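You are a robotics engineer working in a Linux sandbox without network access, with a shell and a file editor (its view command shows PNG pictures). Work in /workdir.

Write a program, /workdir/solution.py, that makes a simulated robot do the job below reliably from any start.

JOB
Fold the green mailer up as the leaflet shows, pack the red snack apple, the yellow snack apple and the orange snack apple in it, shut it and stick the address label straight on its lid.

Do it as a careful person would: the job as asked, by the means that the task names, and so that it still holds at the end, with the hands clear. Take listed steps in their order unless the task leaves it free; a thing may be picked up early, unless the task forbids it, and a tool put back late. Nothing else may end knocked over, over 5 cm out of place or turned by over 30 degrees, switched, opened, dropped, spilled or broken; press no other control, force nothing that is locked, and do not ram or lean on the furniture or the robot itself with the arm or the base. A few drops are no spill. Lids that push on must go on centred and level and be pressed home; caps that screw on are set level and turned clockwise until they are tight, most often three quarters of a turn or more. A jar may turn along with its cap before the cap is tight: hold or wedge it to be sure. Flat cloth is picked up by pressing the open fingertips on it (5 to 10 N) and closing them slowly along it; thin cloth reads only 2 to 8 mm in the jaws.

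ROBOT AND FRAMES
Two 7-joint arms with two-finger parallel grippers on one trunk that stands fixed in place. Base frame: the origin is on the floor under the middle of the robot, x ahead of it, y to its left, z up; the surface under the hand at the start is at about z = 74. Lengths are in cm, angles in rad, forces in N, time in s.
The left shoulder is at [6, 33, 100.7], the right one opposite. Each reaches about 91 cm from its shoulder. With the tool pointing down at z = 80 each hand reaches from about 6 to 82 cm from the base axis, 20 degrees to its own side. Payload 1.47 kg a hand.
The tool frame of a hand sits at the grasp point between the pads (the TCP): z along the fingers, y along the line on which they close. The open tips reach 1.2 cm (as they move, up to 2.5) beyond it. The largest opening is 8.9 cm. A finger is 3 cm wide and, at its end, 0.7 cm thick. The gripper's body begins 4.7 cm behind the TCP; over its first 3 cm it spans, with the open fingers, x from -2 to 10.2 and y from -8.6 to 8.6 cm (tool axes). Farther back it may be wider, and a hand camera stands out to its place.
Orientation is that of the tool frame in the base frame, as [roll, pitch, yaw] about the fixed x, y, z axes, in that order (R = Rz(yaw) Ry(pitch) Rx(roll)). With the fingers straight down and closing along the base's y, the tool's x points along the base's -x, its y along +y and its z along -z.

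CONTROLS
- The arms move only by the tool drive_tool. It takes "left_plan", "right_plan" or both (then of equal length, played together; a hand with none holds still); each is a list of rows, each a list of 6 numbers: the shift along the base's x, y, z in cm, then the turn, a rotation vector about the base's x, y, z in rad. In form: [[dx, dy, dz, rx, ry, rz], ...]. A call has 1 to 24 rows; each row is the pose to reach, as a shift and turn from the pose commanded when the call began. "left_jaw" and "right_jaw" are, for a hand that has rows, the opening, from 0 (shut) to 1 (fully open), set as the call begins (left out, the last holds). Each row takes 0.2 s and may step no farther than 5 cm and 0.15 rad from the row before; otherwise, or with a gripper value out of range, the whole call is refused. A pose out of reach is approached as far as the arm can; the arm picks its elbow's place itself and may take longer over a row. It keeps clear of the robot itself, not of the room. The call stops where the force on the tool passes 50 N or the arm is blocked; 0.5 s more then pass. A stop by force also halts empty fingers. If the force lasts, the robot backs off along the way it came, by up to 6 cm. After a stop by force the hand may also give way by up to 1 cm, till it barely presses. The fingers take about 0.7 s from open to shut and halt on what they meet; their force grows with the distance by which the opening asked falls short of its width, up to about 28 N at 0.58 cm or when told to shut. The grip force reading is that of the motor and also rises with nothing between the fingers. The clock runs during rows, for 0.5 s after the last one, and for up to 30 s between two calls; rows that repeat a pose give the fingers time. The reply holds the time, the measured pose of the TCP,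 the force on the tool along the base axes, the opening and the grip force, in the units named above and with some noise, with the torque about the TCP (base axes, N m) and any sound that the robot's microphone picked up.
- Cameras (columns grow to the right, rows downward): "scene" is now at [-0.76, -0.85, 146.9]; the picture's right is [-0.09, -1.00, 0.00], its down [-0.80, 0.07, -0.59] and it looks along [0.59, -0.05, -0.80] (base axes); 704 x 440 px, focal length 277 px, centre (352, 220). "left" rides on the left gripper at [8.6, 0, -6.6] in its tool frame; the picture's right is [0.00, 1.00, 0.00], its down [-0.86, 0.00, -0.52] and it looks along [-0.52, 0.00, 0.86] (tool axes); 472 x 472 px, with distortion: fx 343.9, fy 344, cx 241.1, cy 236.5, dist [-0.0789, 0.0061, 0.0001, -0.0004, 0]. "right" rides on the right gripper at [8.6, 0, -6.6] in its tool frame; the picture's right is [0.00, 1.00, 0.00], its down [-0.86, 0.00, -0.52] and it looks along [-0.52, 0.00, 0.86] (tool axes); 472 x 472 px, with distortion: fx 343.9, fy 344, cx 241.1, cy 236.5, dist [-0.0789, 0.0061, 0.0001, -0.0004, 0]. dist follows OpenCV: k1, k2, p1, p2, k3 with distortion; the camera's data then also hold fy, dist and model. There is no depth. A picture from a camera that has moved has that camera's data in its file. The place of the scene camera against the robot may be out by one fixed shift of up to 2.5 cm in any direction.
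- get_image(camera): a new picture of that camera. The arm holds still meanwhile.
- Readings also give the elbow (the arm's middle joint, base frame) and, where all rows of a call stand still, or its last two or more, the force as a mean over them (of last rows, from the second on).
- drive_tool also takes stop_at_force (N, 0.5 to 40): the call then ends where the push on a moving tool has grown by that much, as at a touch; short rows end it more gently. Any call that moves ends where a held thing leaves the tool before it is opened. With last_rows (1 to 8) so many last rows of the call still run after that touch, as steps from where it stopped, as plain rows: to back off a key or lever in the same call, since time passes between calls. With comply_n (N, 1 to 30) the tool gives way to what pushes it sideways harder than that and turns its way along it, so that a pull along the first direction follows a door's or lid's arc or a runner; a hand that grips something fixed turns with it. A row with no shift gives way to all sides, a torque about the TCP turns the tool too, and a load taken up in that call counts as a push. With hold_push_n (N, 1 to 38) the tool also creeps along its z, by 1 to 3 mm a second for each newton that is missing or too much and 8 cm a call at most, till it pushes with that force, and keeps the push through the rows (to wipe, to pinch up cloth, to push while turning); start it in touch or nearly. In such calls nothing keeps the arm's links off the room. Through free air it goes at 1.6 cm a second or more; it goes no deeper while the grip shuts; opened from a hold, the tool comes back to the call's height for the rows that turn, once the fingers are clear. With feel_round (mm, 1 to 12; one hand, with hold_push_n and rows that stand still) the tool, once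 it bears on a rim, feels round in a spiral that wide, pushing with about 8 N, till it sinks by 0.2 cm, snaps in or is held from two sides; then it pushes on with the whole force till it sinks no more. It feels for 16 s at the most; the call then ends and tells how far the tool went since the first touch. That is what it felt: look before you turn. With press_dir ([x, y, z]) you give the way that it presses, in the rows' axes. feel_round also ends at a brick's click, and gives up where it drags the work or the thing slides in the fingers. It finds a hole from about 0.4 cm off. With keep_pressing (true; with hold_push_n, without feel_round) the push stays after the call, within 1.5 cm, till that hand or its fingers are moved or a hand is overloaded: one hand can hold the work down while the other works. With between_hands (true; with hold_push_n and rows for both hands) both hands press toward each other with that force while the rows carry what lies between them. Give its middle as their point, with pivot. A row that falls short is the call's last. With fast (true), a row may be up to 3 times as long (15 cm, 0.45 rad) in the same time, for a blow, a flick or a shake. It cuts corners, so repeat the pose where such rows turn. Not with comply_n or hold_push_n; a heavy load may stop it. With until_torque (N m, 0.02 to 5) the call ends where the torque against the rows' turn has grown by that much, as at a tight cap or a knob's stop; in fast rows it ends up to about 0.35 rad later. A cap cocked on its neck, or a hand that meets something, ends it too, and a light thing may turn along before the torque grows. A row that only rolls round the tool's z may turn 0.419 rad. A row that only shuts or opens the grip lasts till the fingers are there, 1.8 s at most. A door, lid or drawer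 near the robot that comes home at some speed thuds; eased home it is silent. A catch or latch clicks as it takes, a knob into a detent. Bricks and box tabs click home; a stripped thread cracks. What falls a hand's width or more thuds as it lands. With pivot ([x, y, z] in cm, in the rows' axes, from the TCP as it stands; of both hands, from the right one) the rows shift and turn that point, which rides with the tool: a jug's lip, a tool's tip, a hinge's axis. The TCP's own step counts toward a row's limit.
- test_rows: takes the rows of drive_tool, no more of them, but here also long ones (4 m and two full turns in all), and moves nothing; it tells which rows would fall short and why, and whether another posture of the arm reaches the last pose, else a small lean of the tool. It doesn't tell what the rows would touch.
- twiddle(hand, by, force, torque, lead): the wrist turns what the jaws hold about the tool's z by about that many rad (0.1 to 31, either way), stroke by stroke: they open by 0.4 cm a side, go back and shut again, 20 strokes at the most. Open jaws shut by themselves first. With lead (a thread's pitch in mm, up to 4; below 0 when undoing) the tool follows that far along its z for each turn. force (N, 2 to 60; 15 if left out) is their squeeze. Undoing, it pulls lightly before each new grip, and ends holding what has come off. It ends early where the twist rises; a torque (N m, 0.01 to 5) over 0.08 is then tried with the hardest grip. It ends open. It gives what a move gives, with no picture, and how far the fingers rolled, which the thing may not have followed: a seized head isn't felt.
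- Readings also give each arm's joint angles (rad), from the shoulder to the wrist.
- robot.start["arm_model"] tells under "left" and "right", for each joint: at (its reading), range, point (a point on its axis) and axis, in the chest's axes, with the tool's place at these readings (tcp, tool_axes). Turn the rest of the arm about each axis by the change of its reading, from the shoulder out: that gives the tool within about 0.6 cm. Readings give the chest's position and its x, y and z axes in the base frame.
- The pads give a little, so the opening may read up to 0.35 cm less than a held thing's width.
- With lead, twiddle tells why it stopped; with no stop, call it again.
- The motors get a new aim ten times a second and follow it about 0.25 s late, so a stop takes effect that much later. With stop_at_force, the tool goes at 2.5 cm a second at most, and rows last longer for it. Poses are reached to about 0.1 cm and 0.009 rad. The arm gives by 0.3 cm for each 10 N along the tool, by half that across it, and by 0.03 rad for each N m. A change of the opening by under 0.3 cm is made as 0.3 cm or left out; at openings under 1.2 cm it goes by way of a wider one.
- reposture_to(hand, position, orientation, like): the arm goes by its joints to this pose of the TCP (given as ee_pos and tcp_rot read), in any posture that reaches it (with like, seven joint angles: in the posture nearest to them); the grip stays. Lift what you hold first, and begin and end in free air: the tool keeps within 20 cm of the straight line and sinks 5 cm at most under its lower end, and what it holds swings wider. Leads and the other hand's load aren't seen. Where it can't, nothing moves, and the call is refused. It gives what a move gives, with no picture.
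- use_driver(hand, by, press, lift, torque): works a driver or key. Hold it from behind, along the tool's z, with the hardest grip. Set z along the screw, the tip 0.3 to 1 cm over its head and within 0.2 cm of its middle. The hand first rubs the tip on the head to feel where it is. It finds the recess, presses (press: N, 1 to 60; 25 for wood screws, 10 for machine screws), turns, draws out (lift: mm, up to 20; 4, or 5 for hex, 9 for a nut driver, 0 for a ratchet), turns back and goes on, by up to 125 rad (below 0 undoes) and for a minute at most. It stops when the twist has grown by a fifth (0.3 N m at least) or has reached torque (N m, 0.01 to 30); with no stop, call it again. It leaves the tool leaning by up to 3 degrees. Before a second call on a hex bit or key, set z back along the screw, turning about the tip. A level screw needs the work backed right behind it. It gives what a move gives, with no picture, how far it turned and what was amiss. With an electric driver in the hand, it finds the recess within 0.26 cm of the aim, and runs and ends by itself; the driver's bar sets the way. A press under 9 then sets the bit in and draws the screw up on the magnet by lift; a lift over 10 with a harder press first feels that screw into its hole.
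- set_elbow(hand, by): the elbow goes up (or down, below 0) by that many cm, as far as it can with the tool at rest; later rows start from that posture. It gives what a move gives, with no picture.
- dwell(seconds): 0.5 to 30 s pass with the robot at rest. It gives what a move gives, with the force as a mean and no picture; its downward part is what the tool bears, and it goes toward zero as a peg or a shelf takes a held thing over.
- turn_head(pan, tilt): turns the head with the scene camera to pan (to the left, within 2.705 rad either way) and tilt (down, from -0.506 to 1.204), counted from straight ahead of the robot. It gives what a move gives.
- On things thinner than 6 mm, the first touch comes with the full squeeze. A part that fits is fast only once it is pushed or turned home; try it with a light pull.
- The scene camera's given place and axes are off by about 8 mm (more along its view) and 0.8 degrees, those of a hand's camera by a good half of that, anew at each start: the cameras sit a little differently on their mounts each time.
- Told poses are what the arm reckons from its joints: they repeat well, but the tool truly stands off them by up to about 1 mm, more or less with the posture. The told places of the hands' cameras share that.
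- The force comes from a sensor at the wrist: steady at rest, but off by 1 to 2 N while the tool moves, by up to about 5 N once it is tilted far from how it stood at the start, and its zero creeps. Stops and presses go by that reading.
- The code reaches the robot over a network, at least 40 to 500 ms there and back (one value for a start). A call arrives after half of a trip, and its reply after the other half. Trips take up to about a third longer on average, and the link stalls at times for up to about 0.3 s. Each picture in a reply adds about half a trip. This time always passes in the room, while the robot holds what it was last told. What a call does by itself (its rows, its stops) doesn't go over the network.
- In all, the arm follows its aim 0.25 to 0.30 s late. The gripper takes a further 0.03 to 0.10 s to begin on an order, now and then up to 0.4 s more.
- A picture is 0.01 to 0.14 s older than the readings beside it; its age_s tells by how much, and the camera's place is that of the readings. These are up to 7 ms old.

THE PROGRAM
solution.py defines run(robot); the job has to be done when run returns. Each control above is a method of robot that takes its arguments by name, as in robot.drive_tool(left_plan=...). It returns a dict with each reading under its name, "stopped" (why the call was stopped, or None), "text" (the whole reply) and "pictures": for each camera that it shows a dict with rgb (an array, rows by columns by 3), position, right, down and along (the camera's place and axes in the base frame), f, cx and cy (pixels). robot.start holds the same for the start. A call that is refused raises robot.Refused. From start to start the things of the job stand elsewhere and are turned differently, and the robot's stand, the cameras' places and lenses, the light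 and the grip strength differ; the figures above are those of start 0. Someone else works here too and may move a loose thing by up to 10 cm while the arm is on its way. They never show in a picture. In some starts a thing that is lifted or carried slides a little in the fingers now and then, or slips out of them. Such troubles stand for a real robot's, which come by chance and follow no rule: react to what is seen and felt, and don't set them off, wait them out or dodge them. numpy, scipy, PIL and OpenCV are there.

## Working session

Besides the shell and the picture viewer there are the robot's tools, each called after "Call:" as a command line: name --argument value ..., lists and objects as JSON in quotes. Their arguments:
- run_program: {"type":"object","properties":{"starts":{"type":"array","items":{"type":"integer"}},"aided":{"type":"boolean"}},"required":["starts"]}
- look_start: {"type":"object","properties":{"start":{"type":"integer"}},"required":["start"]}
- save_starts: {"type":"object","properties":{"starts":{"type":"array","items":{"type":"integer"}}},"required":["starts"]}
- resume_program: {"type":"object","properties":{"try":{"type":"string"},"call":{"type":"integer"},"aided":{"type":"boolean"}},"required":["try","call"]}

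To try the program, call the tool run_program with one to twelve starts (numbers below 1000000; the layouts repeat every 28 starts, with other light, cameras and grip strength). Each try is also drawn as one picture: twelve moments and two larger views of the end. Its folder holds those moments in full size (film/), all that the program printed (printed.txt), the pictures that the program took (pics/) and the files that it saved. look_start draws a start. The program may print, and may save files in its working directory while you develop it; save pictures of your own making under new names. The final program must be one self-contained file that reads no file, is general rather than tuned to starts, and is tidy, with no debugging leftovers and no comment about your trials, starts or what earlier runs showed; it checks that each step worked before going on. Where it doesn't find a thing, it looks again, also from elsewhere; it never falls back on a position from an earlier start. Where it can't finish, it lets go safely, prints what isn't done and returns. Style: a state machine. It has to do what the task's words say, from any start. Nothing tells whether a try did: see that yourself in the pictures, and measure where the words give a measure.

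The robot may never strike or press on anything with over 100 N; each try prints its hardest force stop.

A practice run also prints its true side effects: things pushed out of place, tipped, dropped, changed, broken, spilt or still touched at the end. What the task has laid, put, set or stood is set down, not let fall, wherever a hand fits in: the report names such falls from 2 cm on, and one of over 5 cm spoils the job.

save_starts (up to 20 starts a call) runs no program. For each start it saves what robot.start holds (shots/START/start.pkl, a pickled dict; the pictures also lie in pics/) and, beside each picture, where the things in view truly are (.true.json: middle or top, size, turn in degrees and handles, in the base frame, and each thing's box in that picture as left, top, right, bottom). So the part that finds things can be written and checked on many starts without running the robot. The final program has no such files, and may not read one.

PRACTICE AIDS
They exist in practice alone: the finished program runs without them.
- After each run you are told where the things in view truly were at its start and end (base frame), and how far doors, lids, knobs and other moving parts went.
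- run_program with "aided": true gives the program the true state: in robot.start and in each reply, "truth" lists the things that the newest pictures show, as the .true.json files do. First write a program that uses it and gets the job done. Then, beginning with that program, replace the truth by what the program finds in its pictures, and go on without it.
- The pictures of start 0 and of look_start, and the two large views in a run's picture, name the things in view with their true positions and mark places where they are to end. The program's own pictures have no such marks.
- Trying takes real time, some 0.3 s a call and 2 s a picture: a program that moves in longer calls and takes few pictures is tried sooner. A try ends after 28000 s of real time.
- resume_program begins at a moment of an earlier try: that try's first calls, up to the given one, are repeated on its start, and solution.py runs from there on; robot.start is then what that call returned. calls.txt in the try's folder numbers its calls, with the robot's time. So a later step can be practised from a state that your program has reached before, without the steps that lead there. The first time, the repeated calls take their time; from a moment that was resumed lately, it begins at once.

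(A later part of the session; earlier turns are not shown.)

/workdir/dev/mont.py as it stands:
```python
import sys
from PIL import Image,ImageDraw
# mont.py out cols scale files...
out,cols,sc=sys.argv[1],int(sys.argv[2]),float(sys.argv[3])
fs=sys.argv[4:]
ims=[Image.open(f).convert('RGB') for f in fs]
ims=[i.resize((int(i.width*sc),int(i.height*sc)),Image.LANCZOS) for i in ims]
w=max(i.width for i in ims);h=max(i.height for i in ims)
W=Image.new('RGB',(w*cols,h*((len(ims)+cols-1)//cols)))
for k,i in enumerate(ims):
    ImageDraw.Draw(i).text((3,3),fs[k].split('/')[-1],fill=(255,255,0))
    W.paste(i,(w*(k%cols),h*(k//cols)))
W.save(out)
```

```bash
cd /workdir; for s in 8 1 14; do echo "#### $s"; sed -n '/== left side/,/== pack/p' runs/048_start$s/log.txt | grep -E "^SEE|TROUBLE|^==|side/latch_side|STOP|HEARD" | sed -E 's/ [lr] \[[^]]*\] F\[[^]]*\] g[0-9.]+//; s/ J\[.*E\[[^]]*\]//; s/ mm [0-9.]+ stray [0-9.]+ cpu [0-9.]+//' | cut -c1-210 | head -52; done
```

```text
#### 8
== left side call 174 t=337 apples [[55.9, -35.8], [63.9, -31.8], [63.9, -39.8]]
SEE 178 (47.89,-0.02,-90.0) err [-0.02  0.01  0.2 ] 0.0 tilt 0 | front=76 back=52/52 RfrontE=92 RbackE=95/94 LfrontE=92/91 LbackE=95/94
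SEE 185 (47.91,-0.05,-90.0) err [-0.05  0.09  0.2 ] -0.0 tilt 0 | front=88 back=52/52 RfrontE=92 RbackE=95/94 LfrontE=92/91 LbackE=95/94
SEE 199 (47.94,-0.03,-89.8) err [-0.13  0.06  0.1 ] -0.2 tilt 0 | front=88 back=88/88 lid=3/3 RfrontE=92/92 RbackE=95/94 Louter=48 Ltop=48/49 Linner=7/4 LfrontE=92/90 LbackE=95
  202 392s side/latch_side L [-15.19  -1.02   9.85] F[-1 -1  0] g6.53
  203 395s side/latch_side L [-9.25 -0.95  5.45] F[0 0 2] g6.53
  204 397s side/latch_side L [-7.96 -1.    4.52] F[0 0 2] g5.56
  205 398s side/latch_side L [-8.37 -1.02  3.49] F[ 0 -1  3] g4.75
  206 399s side/latch_side L [-8.66 -1.04  2.23] F[2 0 1] g4.0
  207 400s side/latch_side L [-8.82 -1.07  0.89] F[1 0 1] g3.72
  208 401s side/latch_side L [-9.04 -1.03  0.91] F[2 0 0] g3.08
  209 403s side/latch_side L [-9.33 -1.02  0.96] F[3 0 0] g2.59
  210 404s side/latch_side L [-9.66 -0.98  1.06] F[3 0 2] g1.96
  211 405s side/latch_side L [-10.14  -0.97   1.08] F[-2 -2  5] g0.96
  212 406s side/latch_side/grip L [-10.15  -0.99   1.19] F[0 0 0] g4.04 HEARD  click, click
  213 409s side/latch_side L [-18.06  -4.07  16.98] F[0 0 0] g4.04
SEE 217 (47.98,0.07,-90.1) err [-0.03  0.02  0.1 ] 0.1 tilt 0 | front=90 back=88/89 lid=3/2 RfrontE=92/92 RbackE=95/94 Louter=90/90 Ltop=81/80 Linner=99 LfrontE=92/90 LbackE=95
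== right side call 217 t=417 apples [[55.9, -35.8], [63.9, -31.8], [63.9, -39.8]]
  220 423s stand_aside/let_go/leave_lid R [19.16  5.89 23.67] F[ 0  0 -1] g4.0 STOP stopped in row 6 (right hand): the arm was blocked; the commanded pose is now the measured
TROUBLE right side stopped in row 6 (right hand): the arm was blocked; the commanded pose is now the measured one
SEE 224 (47.84,-0.02,-90.2) err [-0.12  0.06  0.1 ] 0.2 tilt 0 | front=90 back=88 lid=3 RfrontE=92 RbackE=95 Louter=90 Ltop=81 Linner=99 LfrontE=92 LbackE=95
== right side call 225 t=432 apples [[56.2, -36.0], [63.8, -39.6], [63.9, -31.9]]
SEE 228 (47.88,-0.08,-90.1) err [-0.18  0.02  0.1 ] 0.1 tilt 0 | front=90/88 back=89/89 lid=3/1 RfrontE=92 RbackE=95 Louter=90/90 Ltop=81/80 Linner=99/99 LfrontE=92/90 LbackE=95/90
SEE 234 (47.87,0.12,-90.1) err [-0.08  0.03  0.2 ] 0.1 tilt 0 | front=91 back=89/89 lid=3/2 RfrontE=92/92 RbackE=95 Louter=90/90 Ltop=81/80 Linner=99/99 LfrontE=92/90 LbackE=95/90
SEE 248 (47.95,0.14,-90.4) err [-0.06  0.05  0.2 ] 0.4 tilt 0 | front=91 back=88 lid=3/2 Router=48 Rtop=47/50 Rinner=7/4 RfrontE=92 RbackE=95 Louter=90/90 Ltop=81/80 Linner=99/99 LfrontE=92 LbackE=95/90
  251 484s side/latch_side R [15.38 -0.98  9.69] F[1 1 0] g6.53
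  252 487s side/latch_side R [ 9.24 -1.03  5.33] F[1 0 2] g6.53
  253 488s side/latch_side R [ 7.96 -1.02  4.36] F[1 1 1] g5.56
  254 489s side/latch_side R [ 8.4  -0.98  3.39] F[0 1 2] g4.68
  255 490s side/latch_side R [ 8.7  -1.05  2.19] F[-1  1  1] g4.0
  256 492s side/latch_side R [ 8.81 -1.07  0.8 ] F[0 1 1] g3.72
  257 493s side/latch_side R [ 9.09 -1.01  0.84] F[0 0 0] g2.95
  258 495s side/latch_side R [ 9.36 -1.    0.9 ] F[-3  1 -1] g2.56
  259 496s side/latch_side R [ 9.69 -0.99  0.89] F[-2  1  1] g1.88
  260 498s side/latch_side R [10.05 -0.97  0.93] F[ 2 -1  4] g0.92
  261 499s side/latch_side/grip R [10.02 -1.03  0.88] F[1 0 0] g4.04
  262 502s side/latch_side R [17.97 -4.02 16.92] F[ 1  0 -1] g4.04 HEARD  click, click
SEE 266 (48.11,0.00,-90.4) err [-0.2  -0.01  0.2 ] 0.4 tilt 0 | front=92 back=88/90 lid=3/2 Router=90 Rtop=81/80 Rinner=99 RfrontE=92 RbackE=95 Louter=90/90 Ltop=81/80 Linner=99/99 LfrontE=92 LbackE=95/90
== pack call 266 t=510 apples [[56.2, -36.0], [63.8, -39.6], [63.9, -31.9]]
#### 1
== left side call 144 t=263 apples [[57.6, -40.9], [78.9, -30.5], [44.1, -43.2]]
SEE 148 (47.88,-9.99,-89.9) err [ 0.11 -0.08  0.2 ] -0.1 tilt 0 | front=64 back=51/50 RfrontE=92 RbackE=95/93 LfrontE=92/87 LbackE=95/94
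SEE 156 (47.96,-9.94,-89.9) err [ 0.16 -0.06  0.2 ] -0.1 tilt 0 | front=80 back=51/50 RfrontE=92 RbackE=95/93 LfrontE=92/87 LbackE=95/94
SEE 163 (47.96,-9.94,-89.9) err [ 0.16 -0.07  0.2 ] -0.1 tilt 0 | front=79 back=51/50 RfrontE=92 RbackE=95/93 LfrontE=92/87 LbackE=95/94
SEE 176 (47.96,-9.86,-89.4) err [ 0.24 -0.07  0.1 ] -0.6 tilt 0 | front=79 back=88/88 lid=3/3 RfrontE=92/89 RbackE=95/93 Louter=48 Ltop=46/35 Linner=7/22 LfrontE=92/87 LbackE=95
  179 327s side/latch_side L [-15.35  -0.95   9.78] F[-1  0  0] g6.51
  180 330s side/latch_side L [-9.22 -0.98  5.43] F[0 0 3] g6.51
  181 331s side/latch_side L [-7.97 -1.    4.51] F[0 0 2] g5.57
  182 332s side/latch_side L [-8.35 -1.01  3.48] F[ 1 -1  2] g4.76
  183 333s side/latch_side L [-8.7  -1.01  2.32] F[ 1 -1  1] g4.0
  184 334s side/latch_side L [-8.76 -1.03  1.  ] F[ 1 -1  2] g3.73
  185 335s side/latch_side L [-9.01 -1.04  0.86] F[ 2  0 -1] g3.04
  186 337s side/latch_side L [-9.42 -1.05  0.9 ] F[ 2  0 -2] g2.28
  187 338s side/latch_side L [-9.81 -1.02  0.87] F[ 0 -1  0] g1.56
  188 340s side/latch_side L [-9.99 -1.05  0.87] F[ 2 -1  0] g0.97
  189 341s side/latch_side/grip L [-9.98 -0.95  1.01] F[1 0 0] g4.05
  190 343s side/latch_side L [-17.99  -4.05  16.96] F[0 0 0] g4.05
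SEE 194 (47.82,-9.58,-89.6) err [ 0.22 -0.02  0.2 ] -0.4 tilt 0 | front=80 back=88/87 lid=3/4 RfrontE=92/89 RbackE=95/93 Louter=52 Ltop=59/38 Linner=39/64 LfrontE=92/86 LbackE=95
TROUBLE left side ('outer', -1) stands at 52 degrees
SEE 201 (44.96,-9.98,-103.5) err [ 0.54 -0.03  0.1 ] 0.5 tilt 0 | front=80 back=88 lid=3/1 RfrontE=92/89 RbackE=95/93 Louter=52 Ltop=59 Linner=39 LfrontE=92 LbackE=95
== left side call 202 t=365 apples [[44.3, -43.1], [57.6, -41.0], [78.9, -30.5]]
SEE 205 (44.85,-10.39,-103.4) err [ 0.12 -0.02  0.1 ] 0.4 tilt 0 | front=80/79 back=56/54 lid=3/1 RfrontE=92/89 RbackE=95/93 Louter=52 Ltop=59 Linner=39 LfrontE=92 LbackE=95
SEE 211 (47.85,-10.03,-90.0) err [ 0.17 -0.05  0.2 ] 0.0 tilt 0 | front=78 back=56/56 lid=3/3 RfrontE=92 RbackE=95/93 Louter=52/50 Ltop=59/38 Linner=39/64 LfrontE=92/86 LbackE=95/90
SEE 218 (47.94,-9.72,-90.6) err [ 0.48 -0.04  0.1 ] 0.6 tilt 0 | front=80 back=56/56 lid=3/3 RfrontE=92 RbackE=95/93 Louter=52/50 Ltop=59/38 Linner=39/64 LfrontE=92/86 LbackE=95/90
SEE 225 (47.95,-9.79,-90.5) err [ 0.41 -0.14  0.1 ] 0.5 tilt 0 | front=80 back=56/56 lid=3/3 RfrontE=92 RbackE=95/93 Louter=52/50 Ltop=59/38 Linner=39/64 LfrontE=92/86 LbackE=95/90
SEE 239 (47.92,-9.88,-90.0) err [ 0.22 -0.12  0.2 ] -0.0 tilt 0 | front=80 back=88/87 lid=3/5 RfrontE=92/89 RbackE=95/93 Louter=42 Ltop=69/38 Linner=7/64 LfrontE=92/84 LbackE=95
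  242 440s side/latch_side L [-15.32  -0.96   9.85] F[0 0 0] g6.51
  243 444s side/latch_side L [-9.46 -1.02  6.34] F[-10  -4  18] g6.81
  244 446s side/latch_side L [-8.18 -0.93  6.34] F[-14  -5  33] g6.05
  245 447s side/latch_side L [-8.54 -0.9   6.48] F[-3 -4  8] g4.88 STOP stopped in row 2 (left hand): the force on the tool passed its limit at 51 N (the readings
TROUBLE left side stopped in row 2 (left hand): the force on the tool passed its limit at 51 N (the readings are from after the stop); the commanded pose is now the measured one
SEE 253 (44.81,-11.16,-104.3) err [-0.25 -0.07  0.1 ] 0.3 tilt 0 | front=80 back=88 lid=3/1 RfrontE=92/89 RbackE=95/93 Louter=42 Ltop=69 Linner=7 LfrontE=92 LbackE=95
#### 14
== left side call 149 t=280 apples [[49.1, -54.6], [61.4, -47.7], [53.3, -47.2]]
SEE 154 (39.58,-11.87,-90.0) err [0.03 0.12 0.2 ] -0.0 tilt 0 | front=77 back=52/52 RfrontE=92 RbackE=95/93 LfrontE=92/90 LbackE=95/94
SEE 161 (39.58,-11.88,-90.0) err [0.02 0.12 0.1 ] -0.0 tilt 0 | front=87 back=52/52 RfrontE=92 RbackE=95/93 LfrontE=92/90 LbackE=95/94
SEE 176 (39.61,-12.11,-89.7) err [-0.21  0.09  0.2 ] -0.3 tilt 0 | front=87 back=88/88 lid=3/3 RfrontE=92/90 RbackE=95/93 Louter=46/47 Ltop=45/50 Linner=7/2 LfrontE=92/89 LbackE=95
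SEE 181 (47.36,-10.19,-89.6) err [-0.19  0.04  0.2 ] -0.4 tilt 1 | front=87 back=88/84 lid=3/6 RfrontE=92/90 RbackE=95/93 Louter=46/47 Ltop=45/50 Linner=7/2 LfrontE=92 LbackE=95
SEE 187 (48.04,-10.06,-89.8) err [-0.16  0.06  0.2 ] -0.2 tilt 0 | front=87 back=88/88 lid=3/3 RfrontE=92/90 RbackE=95/93 Louter=46 Ltop=45/50 Linner=7/2 LfrontE=92/89 LbackE=95
  190 358s side/latch_side L [-15.33  -0.99   9.8 ] F[0 0 1] g6.53
  191 361s side/latch_side L [-9.29 -0.96  5.44] F[1 0 3] g6.53
  192 362s side/latch_side L [-8.01 -1.02  4.47] F[0 0 2] g5.57
  193 364s side/latch_side L [-8.37 -0.99  3.5 ] F[1 0 2] g4.67 STOP stopped in row 2 (left hand): the held thing left the tool; the commanded pose is now the 
TROUBLE left side stopped in row 2 (left hand): the held thing left the tool; the commanded pose is now the measured one
SEE 200 (44.89,-10.73,-103.7) err [-0.03  0.01  0.1 ] -0.3 tilt 0 | front=87 back=88 lid=3/1 RfrontE=92/90 RbackE=95/93 Louter=46 Ltop=45 Linner=7 LfrontE=92 LbackE=95
== left side call 201 t=378 apples [[49.1, -54.6], [53.8, -47.1], [61.2, -47.7]]
SEE 204 (44.78,-10.85,-103.8) err [-0.17  0.08  0.1 ] -0.2 tilt 0 | front=87/86 back=57/54 lid=3/1 RfrontE=92/90 RbackE=95/93 Louter=46 Ltop=45 Linner=7 LfrontE=92 LbackE=95
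SEE 210 (39.43,-12.16,-89.9) err [-0.36  0.08  0.2 ] -0.1 tilt 0 | front=87 back=57/57 lid=3/3 RfrontE=92 RbackE=95/93 Louter=46/49 Ltop=45/56 Linner=7/14 LfrontE=92/89 LbackE=95
  220 414s side/raise_side L [-5.19 -0.98  7.34] F[ 2 -1  2] g0.0 STOP stopped in row 2 (left hand): the force on the tool changed by as much as was asked; the c
SEE 224 (39.47,-12.00,-90.0) err [-0.2   0.03  0.2 ] 0.0 tilt 0 | front=87 back=88/87 lid=3/4 RfrontE=92/90 RbackE=95/93 Louter=49/50 Ltop=66/56 Linner=7/20 LfrontE=92/89 LbackE=95
SEE 230 (47.30,-10.03,-89.8) err [-0.13  0.    0.2 ] -0.2 tilt 0 | front=87 back=88/83 lid=3/8 RfrontE=92/90 RbackE=95/93 Louter=49/50 Ltop=66/56 Linner=7/20 LfrontE=92 LbackE=95
SEE 236 (47.83,-9.96,-89.9) err [-0.06  0.07  0.2 ] -0.1 tilt 0 | front=87 back=88/85 lid=3/6 RfrontE=92/90 RbackE=95/93 Louter=49 Ltop=66/56 Linner=7/20 LfrontE=92/89 LbackE=95
  239 447s side/latch_side L [-15.24  -1.01   9.87] F[1 0 0] g6.53
  240 450s side/latch_side L [-8.88 -0.98  5.97] F[2 0 8] g6.64
  241 452s side/latch_side L [-7.75 -0.99  5.11] F[-1  0 10] g5.63
  242 453s side/latch_side L [-7.97 -0.97  4.78] F[-1 -2 20] g4.96
  243 454s side/latch_side L [-8.65 -0.99  2.28] F[1 1 1] g3.97 STOP stopped in row 2 (left hand): the held thing left the tool; the commanded pose is now the 
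TROUBLE left side stopped in row 2 (left hand): the held thing left the tool; the commanded pose is now the measured one
SEE 250 (45.03,-10.77,-103.3) err [-0.27  0.01  0.1 ] -0.7 tilt 0 | front=87 back=88 lid=3/1 RfrontE=92/90 RbackE=95/93 Louter=49 Ltop=66 Linner=7 LfrontE=92 LbackE=95
```

```bash
cd /workdir; ls runs/036_start7 | head; grep -n "wrap" -A28 dev/ops4.py 2>/dev/null | head -70; ls dev
```

```text
calls.txt
film
film.png
pics
printed.txt
solution.py
70:def wrap(b, arm, box):
71-    F = box.side(arm.side); g = 6.5
72-    arm.travel(straddle(F, 18, 17, g), gap=g)
73-    arm.move(straddle(F, 16, 10.5, g), straddle(F, 12, 9.8, g))
74-    arm.move(*[straddle(F, x, z, g) for x, z in ((9.2, 9.4), (7.2, 8.2), (6.1, 6.4), (6, 5.3))], step=1.0)
75-    for g, z in ((5.5, 4.4), (4.7, 3.4), (4.0, 2.2), (3.8, 0.9)):
76-        arm.move(straddle(F, 10.7 - g, z, g), gap=g, step=0.7)
77-    say('deep', F, *b.arms); truth(b, '', (arm.name,))
78-    for g in (3.0, 2.3, 1.6):
79-        arm.move(straddle(F, 10.6 - g, 0.9, g), gap=g); print(b.reply['text'][-120:].replace('\n', '|'))
80-    arm.move(straddle(F, 10, 0.9, 0), gap=0); say('shut', F, *b.arms)
81-    arm.grip(4); arm.move(arm.aim + 10 * UP, arm.aim + F.along(8, -4, 20)); truth(b, 'left alone', (arm.name, 'scene'))
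a.png
b.sh
col.py
dbg.py
e1.py
e10.py
e11.py
e12.py
e2.py
e3.py
e4.py
e5.py
e6.py
e7.py
e8.py
e9.py
feas.py
geo.py
lab.py
last.sh
lib.py
lib2.py
log.py
m.png
mock.py
mock2.py
model.py
mont.py
ops.py
ops2.py
ops3.py
ops4.py
ops5.py
ov.py
p1.py
p2.py
p3.py
p4.py
p5.py
r.py
r1.py
res.sh
rooms.pkl
rooms.py
rt.py
see.py
sub.py
summ.py
t1.py
t10.py
t11.py
t2.py
t3.py
t4.py
t5.py
t6.py
t7.py
t8.py
t9.py
top.py
trk.py
vis.py
```

```bash
cd /workdir; for s in 7 1 8 14; do echo "#### $s"; sed -n '/== front wall/,/== right ears/p' runs/048_start$s/log.txt | grep -E "^SEE|TROUBLE|^==|fold_front|STOP|HEARD|bear" | sed -E 's/ J\[[^]]*\] E\[[^]]*\]//g; s/ mm [0-9.]+ stray [0-9.]+ cpu [0-9.]+//' | cut -c1-210 | tail -14; done; grep -n -i "front wall" runs/048_start7/*.txt | grep -v "^runs/048_start7/log" | head -5 | cut -c1-300
```

```text
#### 7
== front wall call 64 t=130 apples [[48.4, -34.7], [62.8, -38.1], [64.9, -30.2]]
SEE 68 (39.50,-0.41,-92.7) err [0.09 0.01 0.2 ] -0.3 tilt 0 | back=55
  72 149s pin_base/press/bear R [-1.08  2.54  1.27] F[ 3 -3 14] g0.0
  73 150s pin_base/press/bear R [-1.08  2.54  1.27] F[ 4 -3 18] g0.0
SEE 75 (39.52,-0.39,-92.7) err [ 0.11 -0.01  0.1 ] -0.3 tilt 0 | back=55/54
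SEE 82 (40.02,-0.27,-92.9) err [ 0.14 -0.02  0.1 ] -0.1 tilt 0 | front=50/50 back=55/52
  86 172s pin_base/press/bear R [-1.1   4.25  1.28] F[ 3 -4 12] g0.0
  88 179s front_wall/fold_front_wall L [-1.82 -2.85  5.7 ] F[ 1  2 10] g0.0 r [-1.09  4.61  1.29] F[ 1  1 10] g0.0
  89 181s front_wall/fold_front_wall L [-1.88 -1.22  2.83] F[ -4 -10  27] g0.0 r [-1.09  4.61  1.3 ] F[1 2 9] g0.0
  90 185s front_wall/fold_front_wall L [ -1.96 -10.79  11.21] F[1 0 0] g0.0 r [-1.09  4.61  1.29] F[ 1  1 10] g0.0
  91 188s front_wall/fold_front_wall R [14.86 -0.78 16.76] F[0 0 0] g0.0
SEE 94 (40.96,-0.26,-93.1) err [0.14 0.05 0.1 ] 0.1 tilt 0 | front=83 back=52 RfrontE=-41/-34 LfrontE=-41/-34
== right ears call 94 t=190 apples [[48.4, -34.7], [62.8, -38.1], [64.9, -30.2]]
#### 1
== front wall call 65 t=121 apples [[57.6, -40.9], [78.9, -30.5], [44.1, -43.2]]
SEE 69 (44.71,-0.13,-92.5) err [ 0.17 -0.    0.1 ] -0.5 tilt 0 | front=4 back=54/54
  73 138s pin_base/press/bear R [-1.07  2.53  1.2 ] F[ 3 -3 11] g0.0
  74 139s pin_base/press/bear R [-1.09  2.54  1.19] F[ 4 -5 15] g0.0
SEE 76 (44.71,-0.08,-92.6) err [0.22 0.   0.1 ] -0.4 tilt 0 | front=4/1 back=54/54
SEE 83 (45.23,-0.20,-93.2) err [ 0.1  -0.03  0.1 ] 0.2 tilt 0 | front=47/49 back=54/51
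  87 159s pin_base/press/bear R [-1.09  4.32  1.19] F[ 2 -3 11] g0.0
  90 166s front_wall/fold_front_wall L [-1.87 -2.97  5.47] F[0 0 7] g0.0 r [-1.06  4.56  1.22] F[1 0 9] g0.0
  91 168s front_wall/fold_front_wall L [-1.93 -1.04  2.93] F[-3 -7 24] g0.0 r [-0.99  4.46  1.2 ] F[ 3 -1 10] g0.0
  92 172s front_wall/fold_front_wall L [ -1.93 -10.85  11.18] F[ 0  0 -1] g0.0 r [-1.    4.47  1.2 ] F[ 3 -1 10] g0.0
  93 175s front_wall/fold_front_wall R [14.89 -0.76 16.74] F[0 0 0] g0.0
SEE 96 (46.24,-0.06,-93.1) err [ 0.15 -0.13  0.2 ] 0.1 tilt 0 | front=81 back=51 RfrontE=-41/-32 LfrontE=-41/-32
== right ears call 96 t=176 apples [[57.6, -40.9], [78.9, -30.5], [44.1, -43.2]]
#### 8
  100 201s pin_base/press/bear R [-1.12  2.4   1.19] F[ 3 -3 11] g0.0
  101 202s pin_base/press/bear R [-1.12  2.4   1.19] F[ 4 -4 16] g0.0
SEE 103 (44.65,0.15,-92.4) err [0.05 0.06 0.1 ] 0.4 tilt 0 | back=55/54
SEE 110 (45.16,0.13,-93.0) err [-0.07  0.04  0.1 ] 0.0 tilt 0 | front=50/49 back=55/52
  114 224s pin_base/press/bear R [-1.15  4.23  1.22] F[ 2 -3  9] g0.0
  115 225s pin_base/press/bear R [-1.16  4.24  1.21] F[ 3 -4 13] g0.0
  117 232s front_wall/fold_front_wall L [-1.86 -3.11  5.43] F[ 0 -1  4] g0.0 r [-1.17  4.52  1.2 ] F[ 1  1 10] g0.0
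  118 234s front_wall/fold_front_wall L [-1.9  -1.15  2.59] F[-3 -7 18] g0.0 r [-1.16  4.55  1.2 ] F[1 1 9] g0.0
  119 235s front_wall/fold_front_wall/bear L [-1.89 -1.08  2.49] F[-5 -8 22] g0.0 r [-1.16  4.55  1.2 ] F[ 1  1 10] g0.0
  120 236s front_wall/fold_front_wall/bear L [-1.9  -1.07  2.47] F[-5 -9 25] g0.0 r [-1.16  4.55  1.2 ] F[ 1  1 10] g0.0
  121 240s front_wall/fold_front_wall L [ -1.89 -10.92  11.18] F[ 0 -1  0] g0.0 r [-1.16  4.55  1.2 ] F[ 1  1 10] g0.0
  122 242s front_wall/fold_front_wall R [14.86 -0.81 16.61] F[ 0  0 -1] g0.0
SEE 125 (45.51,0.17,-92.6) err [-0.03  0.09  0.1 ] 0.6 tilt 0 | front=91 back=52 RfrontE=-41/-40 LfrontE=-41/-40
== right ears call 125 t=244 apples [[55.9, -35.8], [63.9, -31.8], [63.9, -39.8]]
#### 14
  61 119s pin_base/press/bear R [-1.12  2.47  1.17] F[ 2 -4 13] g0.0
  62 120s pin_base/press/bear R [-1.12  2.47  1.16] F[ 3 -5 16] g0.0
SEE 64 (39.50,-8.30,-93.0) err [-0.   0.1  0.1] 0.0 tilt 0 | back=54/53
SEE 71 (39.93,-8.47,-93.4) err [-0.18  0.16  0.1 ] -0.6 tilt 0 | front=48/49 back=54/51
  75 141s pin_base/press/bear R [-1.14  4.32  1.16] F[ 2 -3 10] g0.0
  76 141s pin_base/press/bear R [-1.14  4.32  1.15] F[ 3 -5 15] g0.0
  78 148s front_wall/fold_front_wall L [-1.82 -3.22  5.34] F[ 2 -1  4] g0.0 r [-1.14  4.57  1.18] F[ 1 -1 12] g0.0
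  79 150s front_wall/fold_front_wall L [-1.81 -1.12  2.64] F[-2 -4 18] g0.0 r [-1.13  4.59  1.18] F[ 1  0 11] g0.0
  80 151s front_wall/fold_front_wall/bear L [-1.82 -1.09  2.55] F[-4 -6 21] g0.0 r [-1.12  4.59  1.18] F[ 1  0 12] g0.0
  81 152s front_wall/fold_front_wall/bear L [-1.82 -1.08  2.52] F[-5 -7 23] g0.0 r [-1.12  4.6   1.18] F[ 1  0 12] g0.0
  82 156s front_wall/fold_front_wall L [ -1.95 -10.85  11.23] F[1 0 0] g0.0 r [-1.12  4.59  1.18] F[ 1  0 13] g0.0
  83 159s front_wall/fold_front_wall R [14.81 -0.68 16.55] F[0 0 0] g0.0
SEE 86 (40.15,-8.34,-93.1) err [-0.05  0.04  0.1 ] 0.1 tilt 0 | front=92 back=50 RfrontE=-41/-40 LfrontE=-41/-40
== right ears call 86 t=161 apples [[49.1, -54.6], [51.0, -44.4], [61.4, -47.7]]
```

```bash
cd /workdir; sed -n '/== pack/,$p' runs/048_start8/log.txt | grep -vE "pic (scene|left|right)|dwell|lookout|stand_aside" | sed -E 's/ J\[[^]]*\] E\[[^]]*\]//g; s/ mm [0-9.]+ stray [0-9.]+ cpu [0-9.]+//; s/ [RL](front|back)E=[0-9/]+//g; s/ [RL](outer|top|inner)=[0-9/]+//g; s/travel\/travel/tr/; s/the force on the tool changed by as much.*//' | cut -c1-190 | awk 'NR<=150'
```

```text
== pack call 266 t=510 apples [[56.2, -36.0], [63.8, -39.6], [63.9, -31.9]]
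  267 512s pack/ready/hold L [-7.05  5.6  16.94] F[0 0 0] g0.32
SEE 270 (48.06,0.10,-90.2) err [-0.2   0.04  0.2 ] 0.2 tilt 0 | front=92 back=88/90 lid=3/1
  272 516s let_go/leave_lid/grip L [-7.01  5.71 16.97] F[0 0 0] g4.0
  275 528s pick/tr R [31.9  15.9  13.65] F[ 1  0 -1] g8.88
  277 529s pack/pick/take_apple R [31.36 14.61  8.51] F[ 0  1 -1] g8.88
  278 532s pack/pick/take_apple R [32.22 15.87  2.64] F[ 1  0 -1] g8.88
  279 534s pick/take_apple/grip R [32.39 16.11  1.73] F[ 1  0 -1] g5.16
  280 536s pack/pick/take_apple R [32.49 16.1  12.68] F[ 1  1 -2] g5.16
  281 540s pack/tr R [-4.83 -4.69 11.82] F[ 1  1 -1] g5.16
SEE 282 (47.98,0.13,-90.0) err [-0.17  0.12  0.1 ] -0.0 tilt 0 | front=92/89 back=88/90 lid=3/1
  283 542s pack/set_apple_down R [-3.1   0.82  9.24] F[ 0  0 -2] g5.16
  284 547s pack/set_apple_down R [-4.52  2.06  2.02] F[ 1  0 -1] g5.16 STOP stopped in row 21 (right hand): 
  285 548s pack/set_apple_down/grip R [-4.49  2.03  2.15] F[ 1  0 -1] g5.88
  286 550s pack/set_apple_down R [-2.94  0.89  9.39] F[ 1  0 -1] g5.88
  287 551s pack R [-4.76 -4.65 11.96] F[ 1  1 -1] g5.88
== pack call 288 t=551 apples [[56.2, -36.0], [63.8, -39.6]]
  289 555s pick/tr R [36.06  8.27 13.78] F[ 1  0 -1] g8.88
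  291 556s pack/pick/take_apple R [34.84  8.5   8.54] F[ 1  0 -1] g8.88
  292 560s pack/pick/take_apple R [36.18  7.92  2.71] F[ 1  0 -1] g8.88
  293 561s pick/take_apple/grip R [36.41  7.76  1.82] F[ 1  0 -1] g5.28
  294 563s pack/pick/take_apple R [36.47  7.77 12.79] F[ 1  0 -2] g5.28
  295 566s pack/tr R [ 4.2  -4.61 11.81] F[ 1  1 -1] g5.28
SEE 296 (48.11,0.20,-90.1) err [-0.1   0.09  0.1 ] 0.1 tilt 0 | front=92/89 back=88/90 lid=3/1 [(43.0, -3.8, 86.6), (49.5, 4.5, 76.8), (63.9, -39.5, 76.6)]
  297 568s pack/set_apple_down R [2.52 0.92 9.38] F[ 1  0 -2] g5.28
  298 573s pack/set_apple_down R [3.91 2.18 2.12] F[ 0  1 -1] g5.28 STOP stopped in row 21 (right hand): 
  299 575s pack/set_apple_down/grip R [3.89 2.15 2.24] F[ 1  0 -1] g5.92
  300 576s pack/set_apple_down R [2.68 0.86 9.36] F[ 1  1 -1] g5.92
  301 578s pack R [ 4.21 -4.67 11.87] F[ 0  1 -1] g5.92
== pack call 302 t=578 apples [[63.8, -39.6]]
  303 582s pick/tr R [39.12 15.49 13.86] F[ 1  1 -1] g8.88
  306 586s pack/pick/take_apple R [39.07 15.44  8.66] F[ 1  1 -1] g8.88
  307 589s pack/pick/take_apple R [39.4  15.66  2.56] F[ 0  1 -1] g8.88
  308 591s pick/take_apple/grip R [39.43 15.7   1.64] F[ 0  1 -1] g5.52
  309 592s pack/pick/take_apple R [39.47 15.66 12.67] F[ 0  0 -2] g5.52
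  310 596s pack/tr R [-0.29 -4.92 11.63] F[ 1  1 -2] g5.52
SEE 312 (48.13,0.20,-90.2) err [-0.1   0.07  0.1 ] 0.2 tilt 0 | front=92/89 back=88/90 lid=3/-0 [(43.5, 0.5, 86.7), (49.5, 4.5, 76.8), (49.9, -3.4, 76.9)]
  313 598s pack/set_apple_down R [-0.25 -2.94  9.57] F[ 0  0 -2] g5.52
  314 604s pack/set_apple_down R [-0.3  -2.4   1.96] F[ 0  1 -1] g5.52 STOP stopped in row 21 (right hand): 
  315 605s pack/set_apple_down/grip R [-0.3  -2.41  2.08] F[ 1  0 -1] g6.17
  316 606s pack/set_apple_down R [-0.17 -2.98  9.69] F[ 1  1 -1] g6.17
  317 607s pack R [-0.3  -4.91 11.9 ] F[ 1  1 -1] g6.17
== pack call 318 t=607 apples []
== right wing call 318 t=607 apples []
  319 612s poise_at_lid/tr L [-18.13   5.99  22.48] F[0 0 0] g7.0
SEE 321 (48.14,0.16,-90.5) err [-0.14  0.05  0.1 ] 0.5 tilt 0 | front=92/89 back=89/90 lid=3/-0 [(46.0, 0.5, 76.9), (49.6, 4.6, 76.8), (49.9, -3.4, 76.9)]
  322 614s ready/hold/grip_lid L [-7.59  5.69 17.04] F[0 0 0] g7.0
  323 616s hold/grip_lid/grip L [-7.    5.66 16.87] F[ 0 -1  0] g0.32
  325 623s right_wing/ready/hold L [-4.9   8.49 16.86] F[-1 -1  0] g0.29
SEE 328 (51.07,-1.96,-90.3) err [-0.16  0.03  0.1 ] 0.3 tilt 0 | front=92 back=89/90 lid=3/2 [(48.9, -1.6, 76.9), (52.5, 2.5, 76.8), (52.8, -5.5, 76.9)]
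  329 631s fold_wing/tr R [20.    9.48 15.79] F[ 0  0 -1] g0.0
  330 633s right_wing/fold_wing R [13.95  7.99 12.81] F[ 0  0 -1] g0.0
  331 637s right_wing/fold_wing/flatten R [ 4.55  3.84 12.77] F[ 2 -3 -1] g0.0
  332 638s right_wing/fold_wing/flatten l [-7.27  5.89 16.89] F[-2  3  0] g0.32 R [ 4.38  4.38 12.75] F[ 2 -4 -2] g0.0
  333 640s right_wing/fold_wing/flatten R [11.6   2.29 12.78] F[-1  0 -1] g0.0
  334 642s right_wing/fold_wing R [16.51  2.3  14.78] F[ 0  0 -1] g0.0
SEE 337 (51.09,-1.89,-90.4) err [-0.09  0.11  0.1 ] 0.4 tilt 0 | front=92 back=89/90 lid=3/2 Rwing=95/94 [(48.9, -1.7, 76.9), (52.5, 2.5, 76.8), (52.8, -5.5, 76.9)]
== left wing call 337 t=645 apples []
SEE 340 (51.07,-1.89,-90.3) err [-0.09  0.13  0.1 ] 0.3 tilt 0 | front=92 back=89/90 lid=3/2 Rwing=95/94 [(48.8, -1.7, 76.9), (52.5, 2.5, 76.8), (52.8, -5.6, 76.9)]
  341 652s grip_wing/tr R [14.94  4.1  16.99] F[ 0  1 -2] g5.4
  342 654s left_wing/hold_wing/grip_wing R [ 6.17  4.12 15.  ] F[0 0 0] g5.4
  343 656s left_wing/hold_wing/grip_wing R [ 6.13  4.17 14.97] F[ 0  0 -1] g4.24
  344 657s left_wing/hold_wing/grip_wing R [ 6.14  4.85 14.96] F[ 0  0 -1] g3.12
  345 659s left_wing/hold_wing/grip_wing R [ 6.11  5.38 14.96] F[-1 -1 -1] g1.84
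  346 660s left_wing/hold_wing/grip_wing R [ 6.1   5.63 15.01] F[-1 -2 -1] g0.76
  347 661s left_wing/hold_wing/let_go L [-6.92  5.67 16.9 ] F[0 2 0] g0.32
  348 662s let_go/leave_lid/grip L [-6.95  5.58 16.87] F[ 0 -1  0] g4.0
  349 664s hold_wing/let_go/leave_lid L [-19.34   5.34  23.91] F[ 0 -1  0] g4.0
SEE 353 (51.04,-1.87,-90.9) err [-0.07  0.06  0.2 ] -0.1 tilt 0 | front=92 back=89/90 lid=3/-1 Rwing=172/172 [(48.7, -1.7, 76.9), (52.4, 2.5, 76.8), (52.7, -5.6, 76.9)]
  354 676s fold_wing/tr L [-19.97   9.53  15.83] F[ 0 -1  0] g0.0
  355 677s left_wing/fold_wing L [-13.95   8.06  12.83] F[ 0 -1  0] g0.0
  356 681s left_wing/fold_wing/flatten L [-4.52  3.95 12.79] F[-2 -3  0] g0.0
  357 682s left_wing/fold_wing/flatten L [-4.44  4.59 12.82] F[-2 -3  0] g0.0
  358 684s left_wing/fold_wing/flatten L [-11.61   2.32  12.82] F[ 0 -1  0] g0.0
  359 685s left_wing/fold_wing L [-16.61   2.29  14.85] F[ 0 -1  0] g0.0
SEE 362 (51.56,-1.45,-95.2) err [-0.06  0.04  0.1 ] 0.2 tilt 0 | front=92 back=89/90 lid=3/0 Rwing=172/172 Lwing=94/94 [(49.2, -1.1, 76.9), (52.9, -5.2, 76.9), (53.2, 2.8, 76.8)]
== tuck call 362 t=689 apples []
SEE 365 (51.57,-1.45,-95.3) err [-0.05  0.03  0.1 ] 0.3 tilt 0 | front=92 back=89/90 lid=3/0 Rwing=172/172 Lwing=94/94 [(49.2, -1.1, 76.9), (52.9, -5.2, 76.9), (53.2, 2.8, 76.8)]
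  366 695s fold_tuck/tr L [-6.44  9.53 28.41] F[ 0 -1 -1] g0.0
  367 697s tuck/fold_tuck L [-3.36  7.98 23.37] F[0 0 0] g0.0
  368 700s tuck/fold_tuck L [-3.07  0.3  17.74] F[-1  0  5] g0.0
  369 702s tuck/fold_tuck L [-14.83   4.4   26.56] F[ 0 -1 -1] g0.0
SEE 372 (51.05,-1.82,-91.1) err [-0.02 -0.05  0.1 ] 0.1 tilt 0 | front=92 back=89/90 lid=3/-0 tuck=53/57 Rwing=172/172 Lwing=94/94 [(48.6, -1.6, 76.9), (52.4, 2.5, 76.8), (52.6, -5.5, 76.9)]
== crease call 372 t=706 apples []
SEE 375 (51.04,-1.83,-91.0) err [-0.03 -0.04  0.1 ] 0.0 tilt 0 | front=92 back=89/90 lid=3/-0 tuck=53/57 Rwing=172/172 Lwing=94/94 [(48.6, -1.6, 76.9), (52.4, 2.5, 76.8), (52.6, -5.5, 76.9)]
  376 713s crease/crease_lid R [ 6.13  1.72 13.85] F[0 0 0] g0.72
  377 715s crease/crease_lid R [ 6.16  1.58 13.75] F[0 0 0] g1.84
  378 716s crease/crease_lid R [ 6.15  1.01 13.42] F[ 0  1 -1] g3.04
  379 717s crease/crease_lid R [ 6.15  0.64 13.23] F[ 0  0 -1] g4.04
  380 720s crease/crease_lid R [17.95  0.58 18.19] F[-1  0 -1] g4.04
SEE 383 (50.90,-1.76,-91.3) err [-0.07  0.2   0.1 ] -0.7 tilt 0 | front=92/90 back=89 lid=30/26 tuck=53/57 Rwing=103/104 Lwing=94/94 [(48.5, -1.4, 76.9), (52.4, 2.6, 76.8), (52.5, -5.4, 76.9
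== shut call 383 t=723 apples []
SEE 387 (50.89,-1.76,-91.6) err [-0.07  0.21  0.1 ] -0.4 tilt 0 | front=92/90 back=89 lid=30/26 tuck=53/57 Rwing=103/104 Lwing=94/94 [(48.5, -1.4, 76.9), (52.4, 2.6, 76.8), (52.5, -5.4, 76.9
  388 731s shut_lid/tr L [-5.61 11.47 14.11] F[ 0 -1  0] g0.0
  389 733s shut/shut_lid L [-0.62  7.53  5.08] F[ 0  0 -1] g0.0
  390 736s shut_lid/tr R [ 0.94 -0.49 23.22] F[ 0  1 -1] g7.0
  391 740s shut/shut_lid R [ 1.01 -0.92  9.95] F[ 1 -2  5] g7.25
  392 742s shut/shut_lid R [ 1.01 -1.6   8.48] F[-1  2  6] g7.28
  393 744s shut/shut_lid R [ 1.08 -2.64  8.31] F[1 1 4] g8.6
  394 745s shut/shut_lid R [ 1.07 -2.91  7.09] F[1 1 3] g8.56
  395 748s shut/shut_lid R [ 0.96 -8.01 10.48] F[ 0  1 -1] g8.47
  396 751s shut/shut_lid R [ 0.92 -7.85  6.65] F[1 2 5] g8.6
  397 753s shut/shut_lid R [ 7.01 -8.09 16.34] F[0 1 0] g8.47
  398 756s shut/shut_lid L [-12.52   7.54  17.11] F[ 0 -1  0] g0.0
SEE 401 (50.78,-1.77,-91.1) err [-0.08  0.22  0.1 ] -0.9 tilt 0 | front=92/89 back=89/91 lid=93/91 tuck=88/88 Rwing=103/103 Lwing=94/94 [(52.3, 2.6, 76.8), (52.5, -5.4, 76.9)]
== peel call 401 t=758 apples []
  404 768s find_label/tr L [-36.68  12.94  23.29] F[ 0 -1 -1] g8.88
  406 773s poise_at_label/tr L [-50.61  10.61  16.86] F[ 0 -1  0] g4.37
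  410 777s peel/peel_label L [-47.35  11.97   9.9 ] F[ 0 -1  0] g4.37
  411 778s peel/peel_label L [-45.69  14.43   8.66] F[-1 -1  0] g4.37
  412 780s peel/peel_label/grip L [-45.63  14.46   8.71] F[ 0 -1  0] g0.04
  413 782s peel/peel_label L [-43.76  14.49  11.15] F[ 0 -1  0] g0.04
  414 784s peel/peel_label L [-43.9   13.39  21.65] F[ 0 -1  0] g0.04
== stick call 416 t=784 apples []
SEE 419 (50.79,-1.76,-91.0) err [-0.07  0.21  0.1 ] -1.0 tilt 0 | front=92/89 back=89/91 lid=93/91 tuck=88 Rwing=103/103 Lwing=94
  420 791s lay_label/tr L [-0.72 -2.26 18.51] F[ 0 -1  0] g0.04
  421 793s stick/lay_label L [-0.65 -2.28 14.01] F[ 0 -1  0] g0.04
  422 796s stick/lay_label L [-0.59 -3.49  8.89] F[ 0 -1  0] g0.04
  423 798s lay_label/tr R [ 5.3   3.41 12.17] F[ 1  0 -1] g0.0
  424 800s stick/lay_label/dab R [5.29 3.42 7.91] F[0 0 0] g0.0
  425 801s stick/lay_label/dab R [5.23 3.36 7.15] F[0 0 1] g0.0 STOP stopped in row 5 (right hand): 
  426 802s stick/lay_label/grip L [-0.58 -3.44  8.86] F[ 0 -1  0] g1.6
  427 804s stick/lay_label L [-2.62 -5.91 10.04] F[ 0 -1  0] g1.6
  428 806s stick/lay_label L [-12.62  -8.93  21.98] F[ 0 -1  0] g1.6
  429 807s stick/lay_label R [5.28 3.43 8.04] F[ 0  1 -1] g0.0
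  430 808s stick/lay_label/dab R [1.98 3.52 7.87] F[ 0  1 -1] g0.0
  431 810s stick/lay_label/dab R [1.98 3.52 7.14] F[1 1 0] g0.0 STOP stopped in row 6 (right hand): 
  432 812s stick/lay_label R [2.06 3.46 8.02] F[1 1 0] g0.0
  433 813s stick/lay_label/dab R [-1.22  3.42  7.92] F[ 0  1 -1] g0.0
  434 815s stick/lay_label/dab R [-1.24  3.43  7.13] F[0 0 0] g0.0 STOP stopped in row 6 (right hand): 
  435 816s stick/lay_label R [-1.21  3.41  8.01] F[ 0  1 -1] g0.0
  436 817s stick/lay_label/dab R [-1.2   0.18  7.9 ] F[ 0  1 -1] g0.0
  437 819s stick/lay_label/dab R [-1.32  0.18  7.  ] F[0 0 0] g0.0 STOP stopped in row 6 (right hand): 
  438 820s stick/lay_label R [-1.28  0.14  7.91] F[ 0  1 -1] g0.0
  439 821s stick/lay_label/dab R [1.98 0.06 7.93] F[ 0  0 -1] g0.0
  440 823s stick/lay_label/dab R [2.02 0.11 7.03] F[0 1 0] g0.0 STOP stopped in row 6 (right hand): 
  441 824s stick/lay_label R [1.99 0.15 7.89] F[ 0  0 -1] g0.0
  442 825s stick/lay_label/dab R [5.33 0.19 7.89] F[1 1 0] g0.0
  443 827s stick/lay_label/dab R [5.25 0.18 7.01] F[0 1 0] g0.0 STOP stopped in row 6 (right hand): 
  444 828s stick/lay_label R [5.28 0.15 7.89] F[ 0  0 -1] g0.0
  445 829s stick/lay_label/dab R [ 5.39 -3.11  7.88] F[ 0  0 -1] g0.0
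  446 831s stick/lay_label/dab R [ 5.37 -3.18  6.9 ] F[0 1 0] g0.0 STOP stopped in row 6 (right hand): 
  447 832s stick/lay_label R [ 5.37 -3.2   7.74] F[ 0  1 -1] g0.0
  448 833s stick/lay_label/dab R [ 1.99 -3.11  7.85] F[ 0  1 -1] g0.0
  449 835s stick/lay_label/dab R [ 1.94 -3.17  6.92] F[0 1 0] g0.0 STOP stopped in row 6 (right hand): 
  450 836s stick/lay_label R [ 1.95 -3.17  7.84] F[ 0  1 -1] g0.0
  451 838s stick/lay_label/dab R [-1.19 -3.12  7.82] F[ 0  0 -1] g0.0
  452 840s stick/lay_label/dab R [-1.26 -3.15  6.96] F[0 0 0] g0.0 STOP stopped in row 6 (right hand): 
  453 842s stick/lay_label R [ 8.78 -3.13 20.92] F[ 0  0 -1] g0.0
SEE 456 (50.86,-1.78,-91.1) err [-0.08  0.14  0.1 ] -0.9 tilt 0 | front=92/89 back=89/91 lid=93/92 tuck=88 Rwing=103/103 Lwing=94
```

View /workdir/runs/048_start8/film.png

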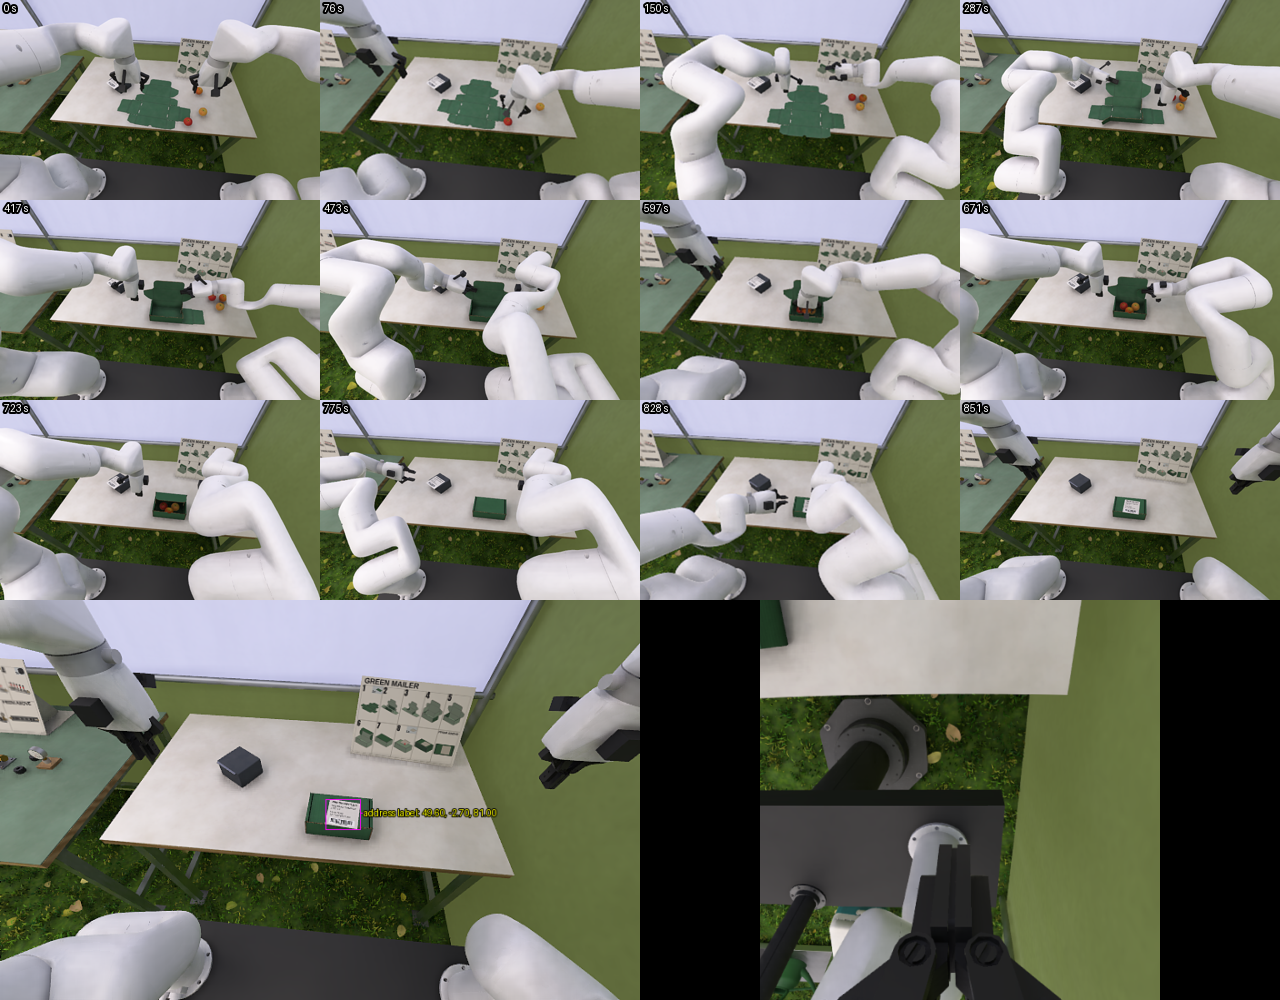

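```bash
cd /workdir; ls runs/048_start8/pics | grep png | tail -22; sed -n '/== peel/,$p' runs/048_start8/log.txt | grep pic; grep PLAN runs/048_start8/log.txt | cut -c1-260
```

```text
398_left.png
404_scene.png
405_left.png
407_scene.png
408_left.png
415_scene.png
416_right.png
419_scene.png
420_right.png
433_scene.png
434_right.png
436_scene.png
438_left.png
441_scene.png
442_left.png
448_scene.png
449_left.png
451_scene.png
452_right.png
489_scene.png
490_right.png
493_scene.png
  403 762s pic scene peel/find_label/view
  405 768s pic left peel/find_label/view
  408 774s pic scene peel/view
  409 774s pic left peel/view
  415 784s pic scene peel/view
  416 784s pic left peel/view
  418 786s pic scene look/track/view
  419 786s pic right look/track/view
  455 843s pic scene look/track/view
  456 843s pic right look/track/view
  459 850s pic scene view
PLAN edge [ 0.   36.96] right -54.75 feeder [67.96 38.92 74.  ] -123.88866745382465 (67.6, 39.3, 81.5, -124.0, 0) [(42.3, -13.4, 76.6), (50.6, -23.7, 76.6), (69.3, -23.0, 76.6)] {'back wall': ('r', 45, 0, -90), 'front wall': ('l', 45, 0, -90), 'right ears': ('
```

```bash
cd /workdir; P=runs/048_start8/pics; python3 dev/mont.py dev/m.png 2 1.3 $P/438_left.png $P/442_left.png $P/449_left.png $P/490_right.png; python3 - <<'E'
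from PIL import Image
a=Image.open('/workdir/runs/048_start8/pics/448_scene.png'); a.crop((100,80,420,300)).resize((1280,880),Image.LANCZOS).save('/workdir/dev/a.png')
E
```

```text
(no output)
```

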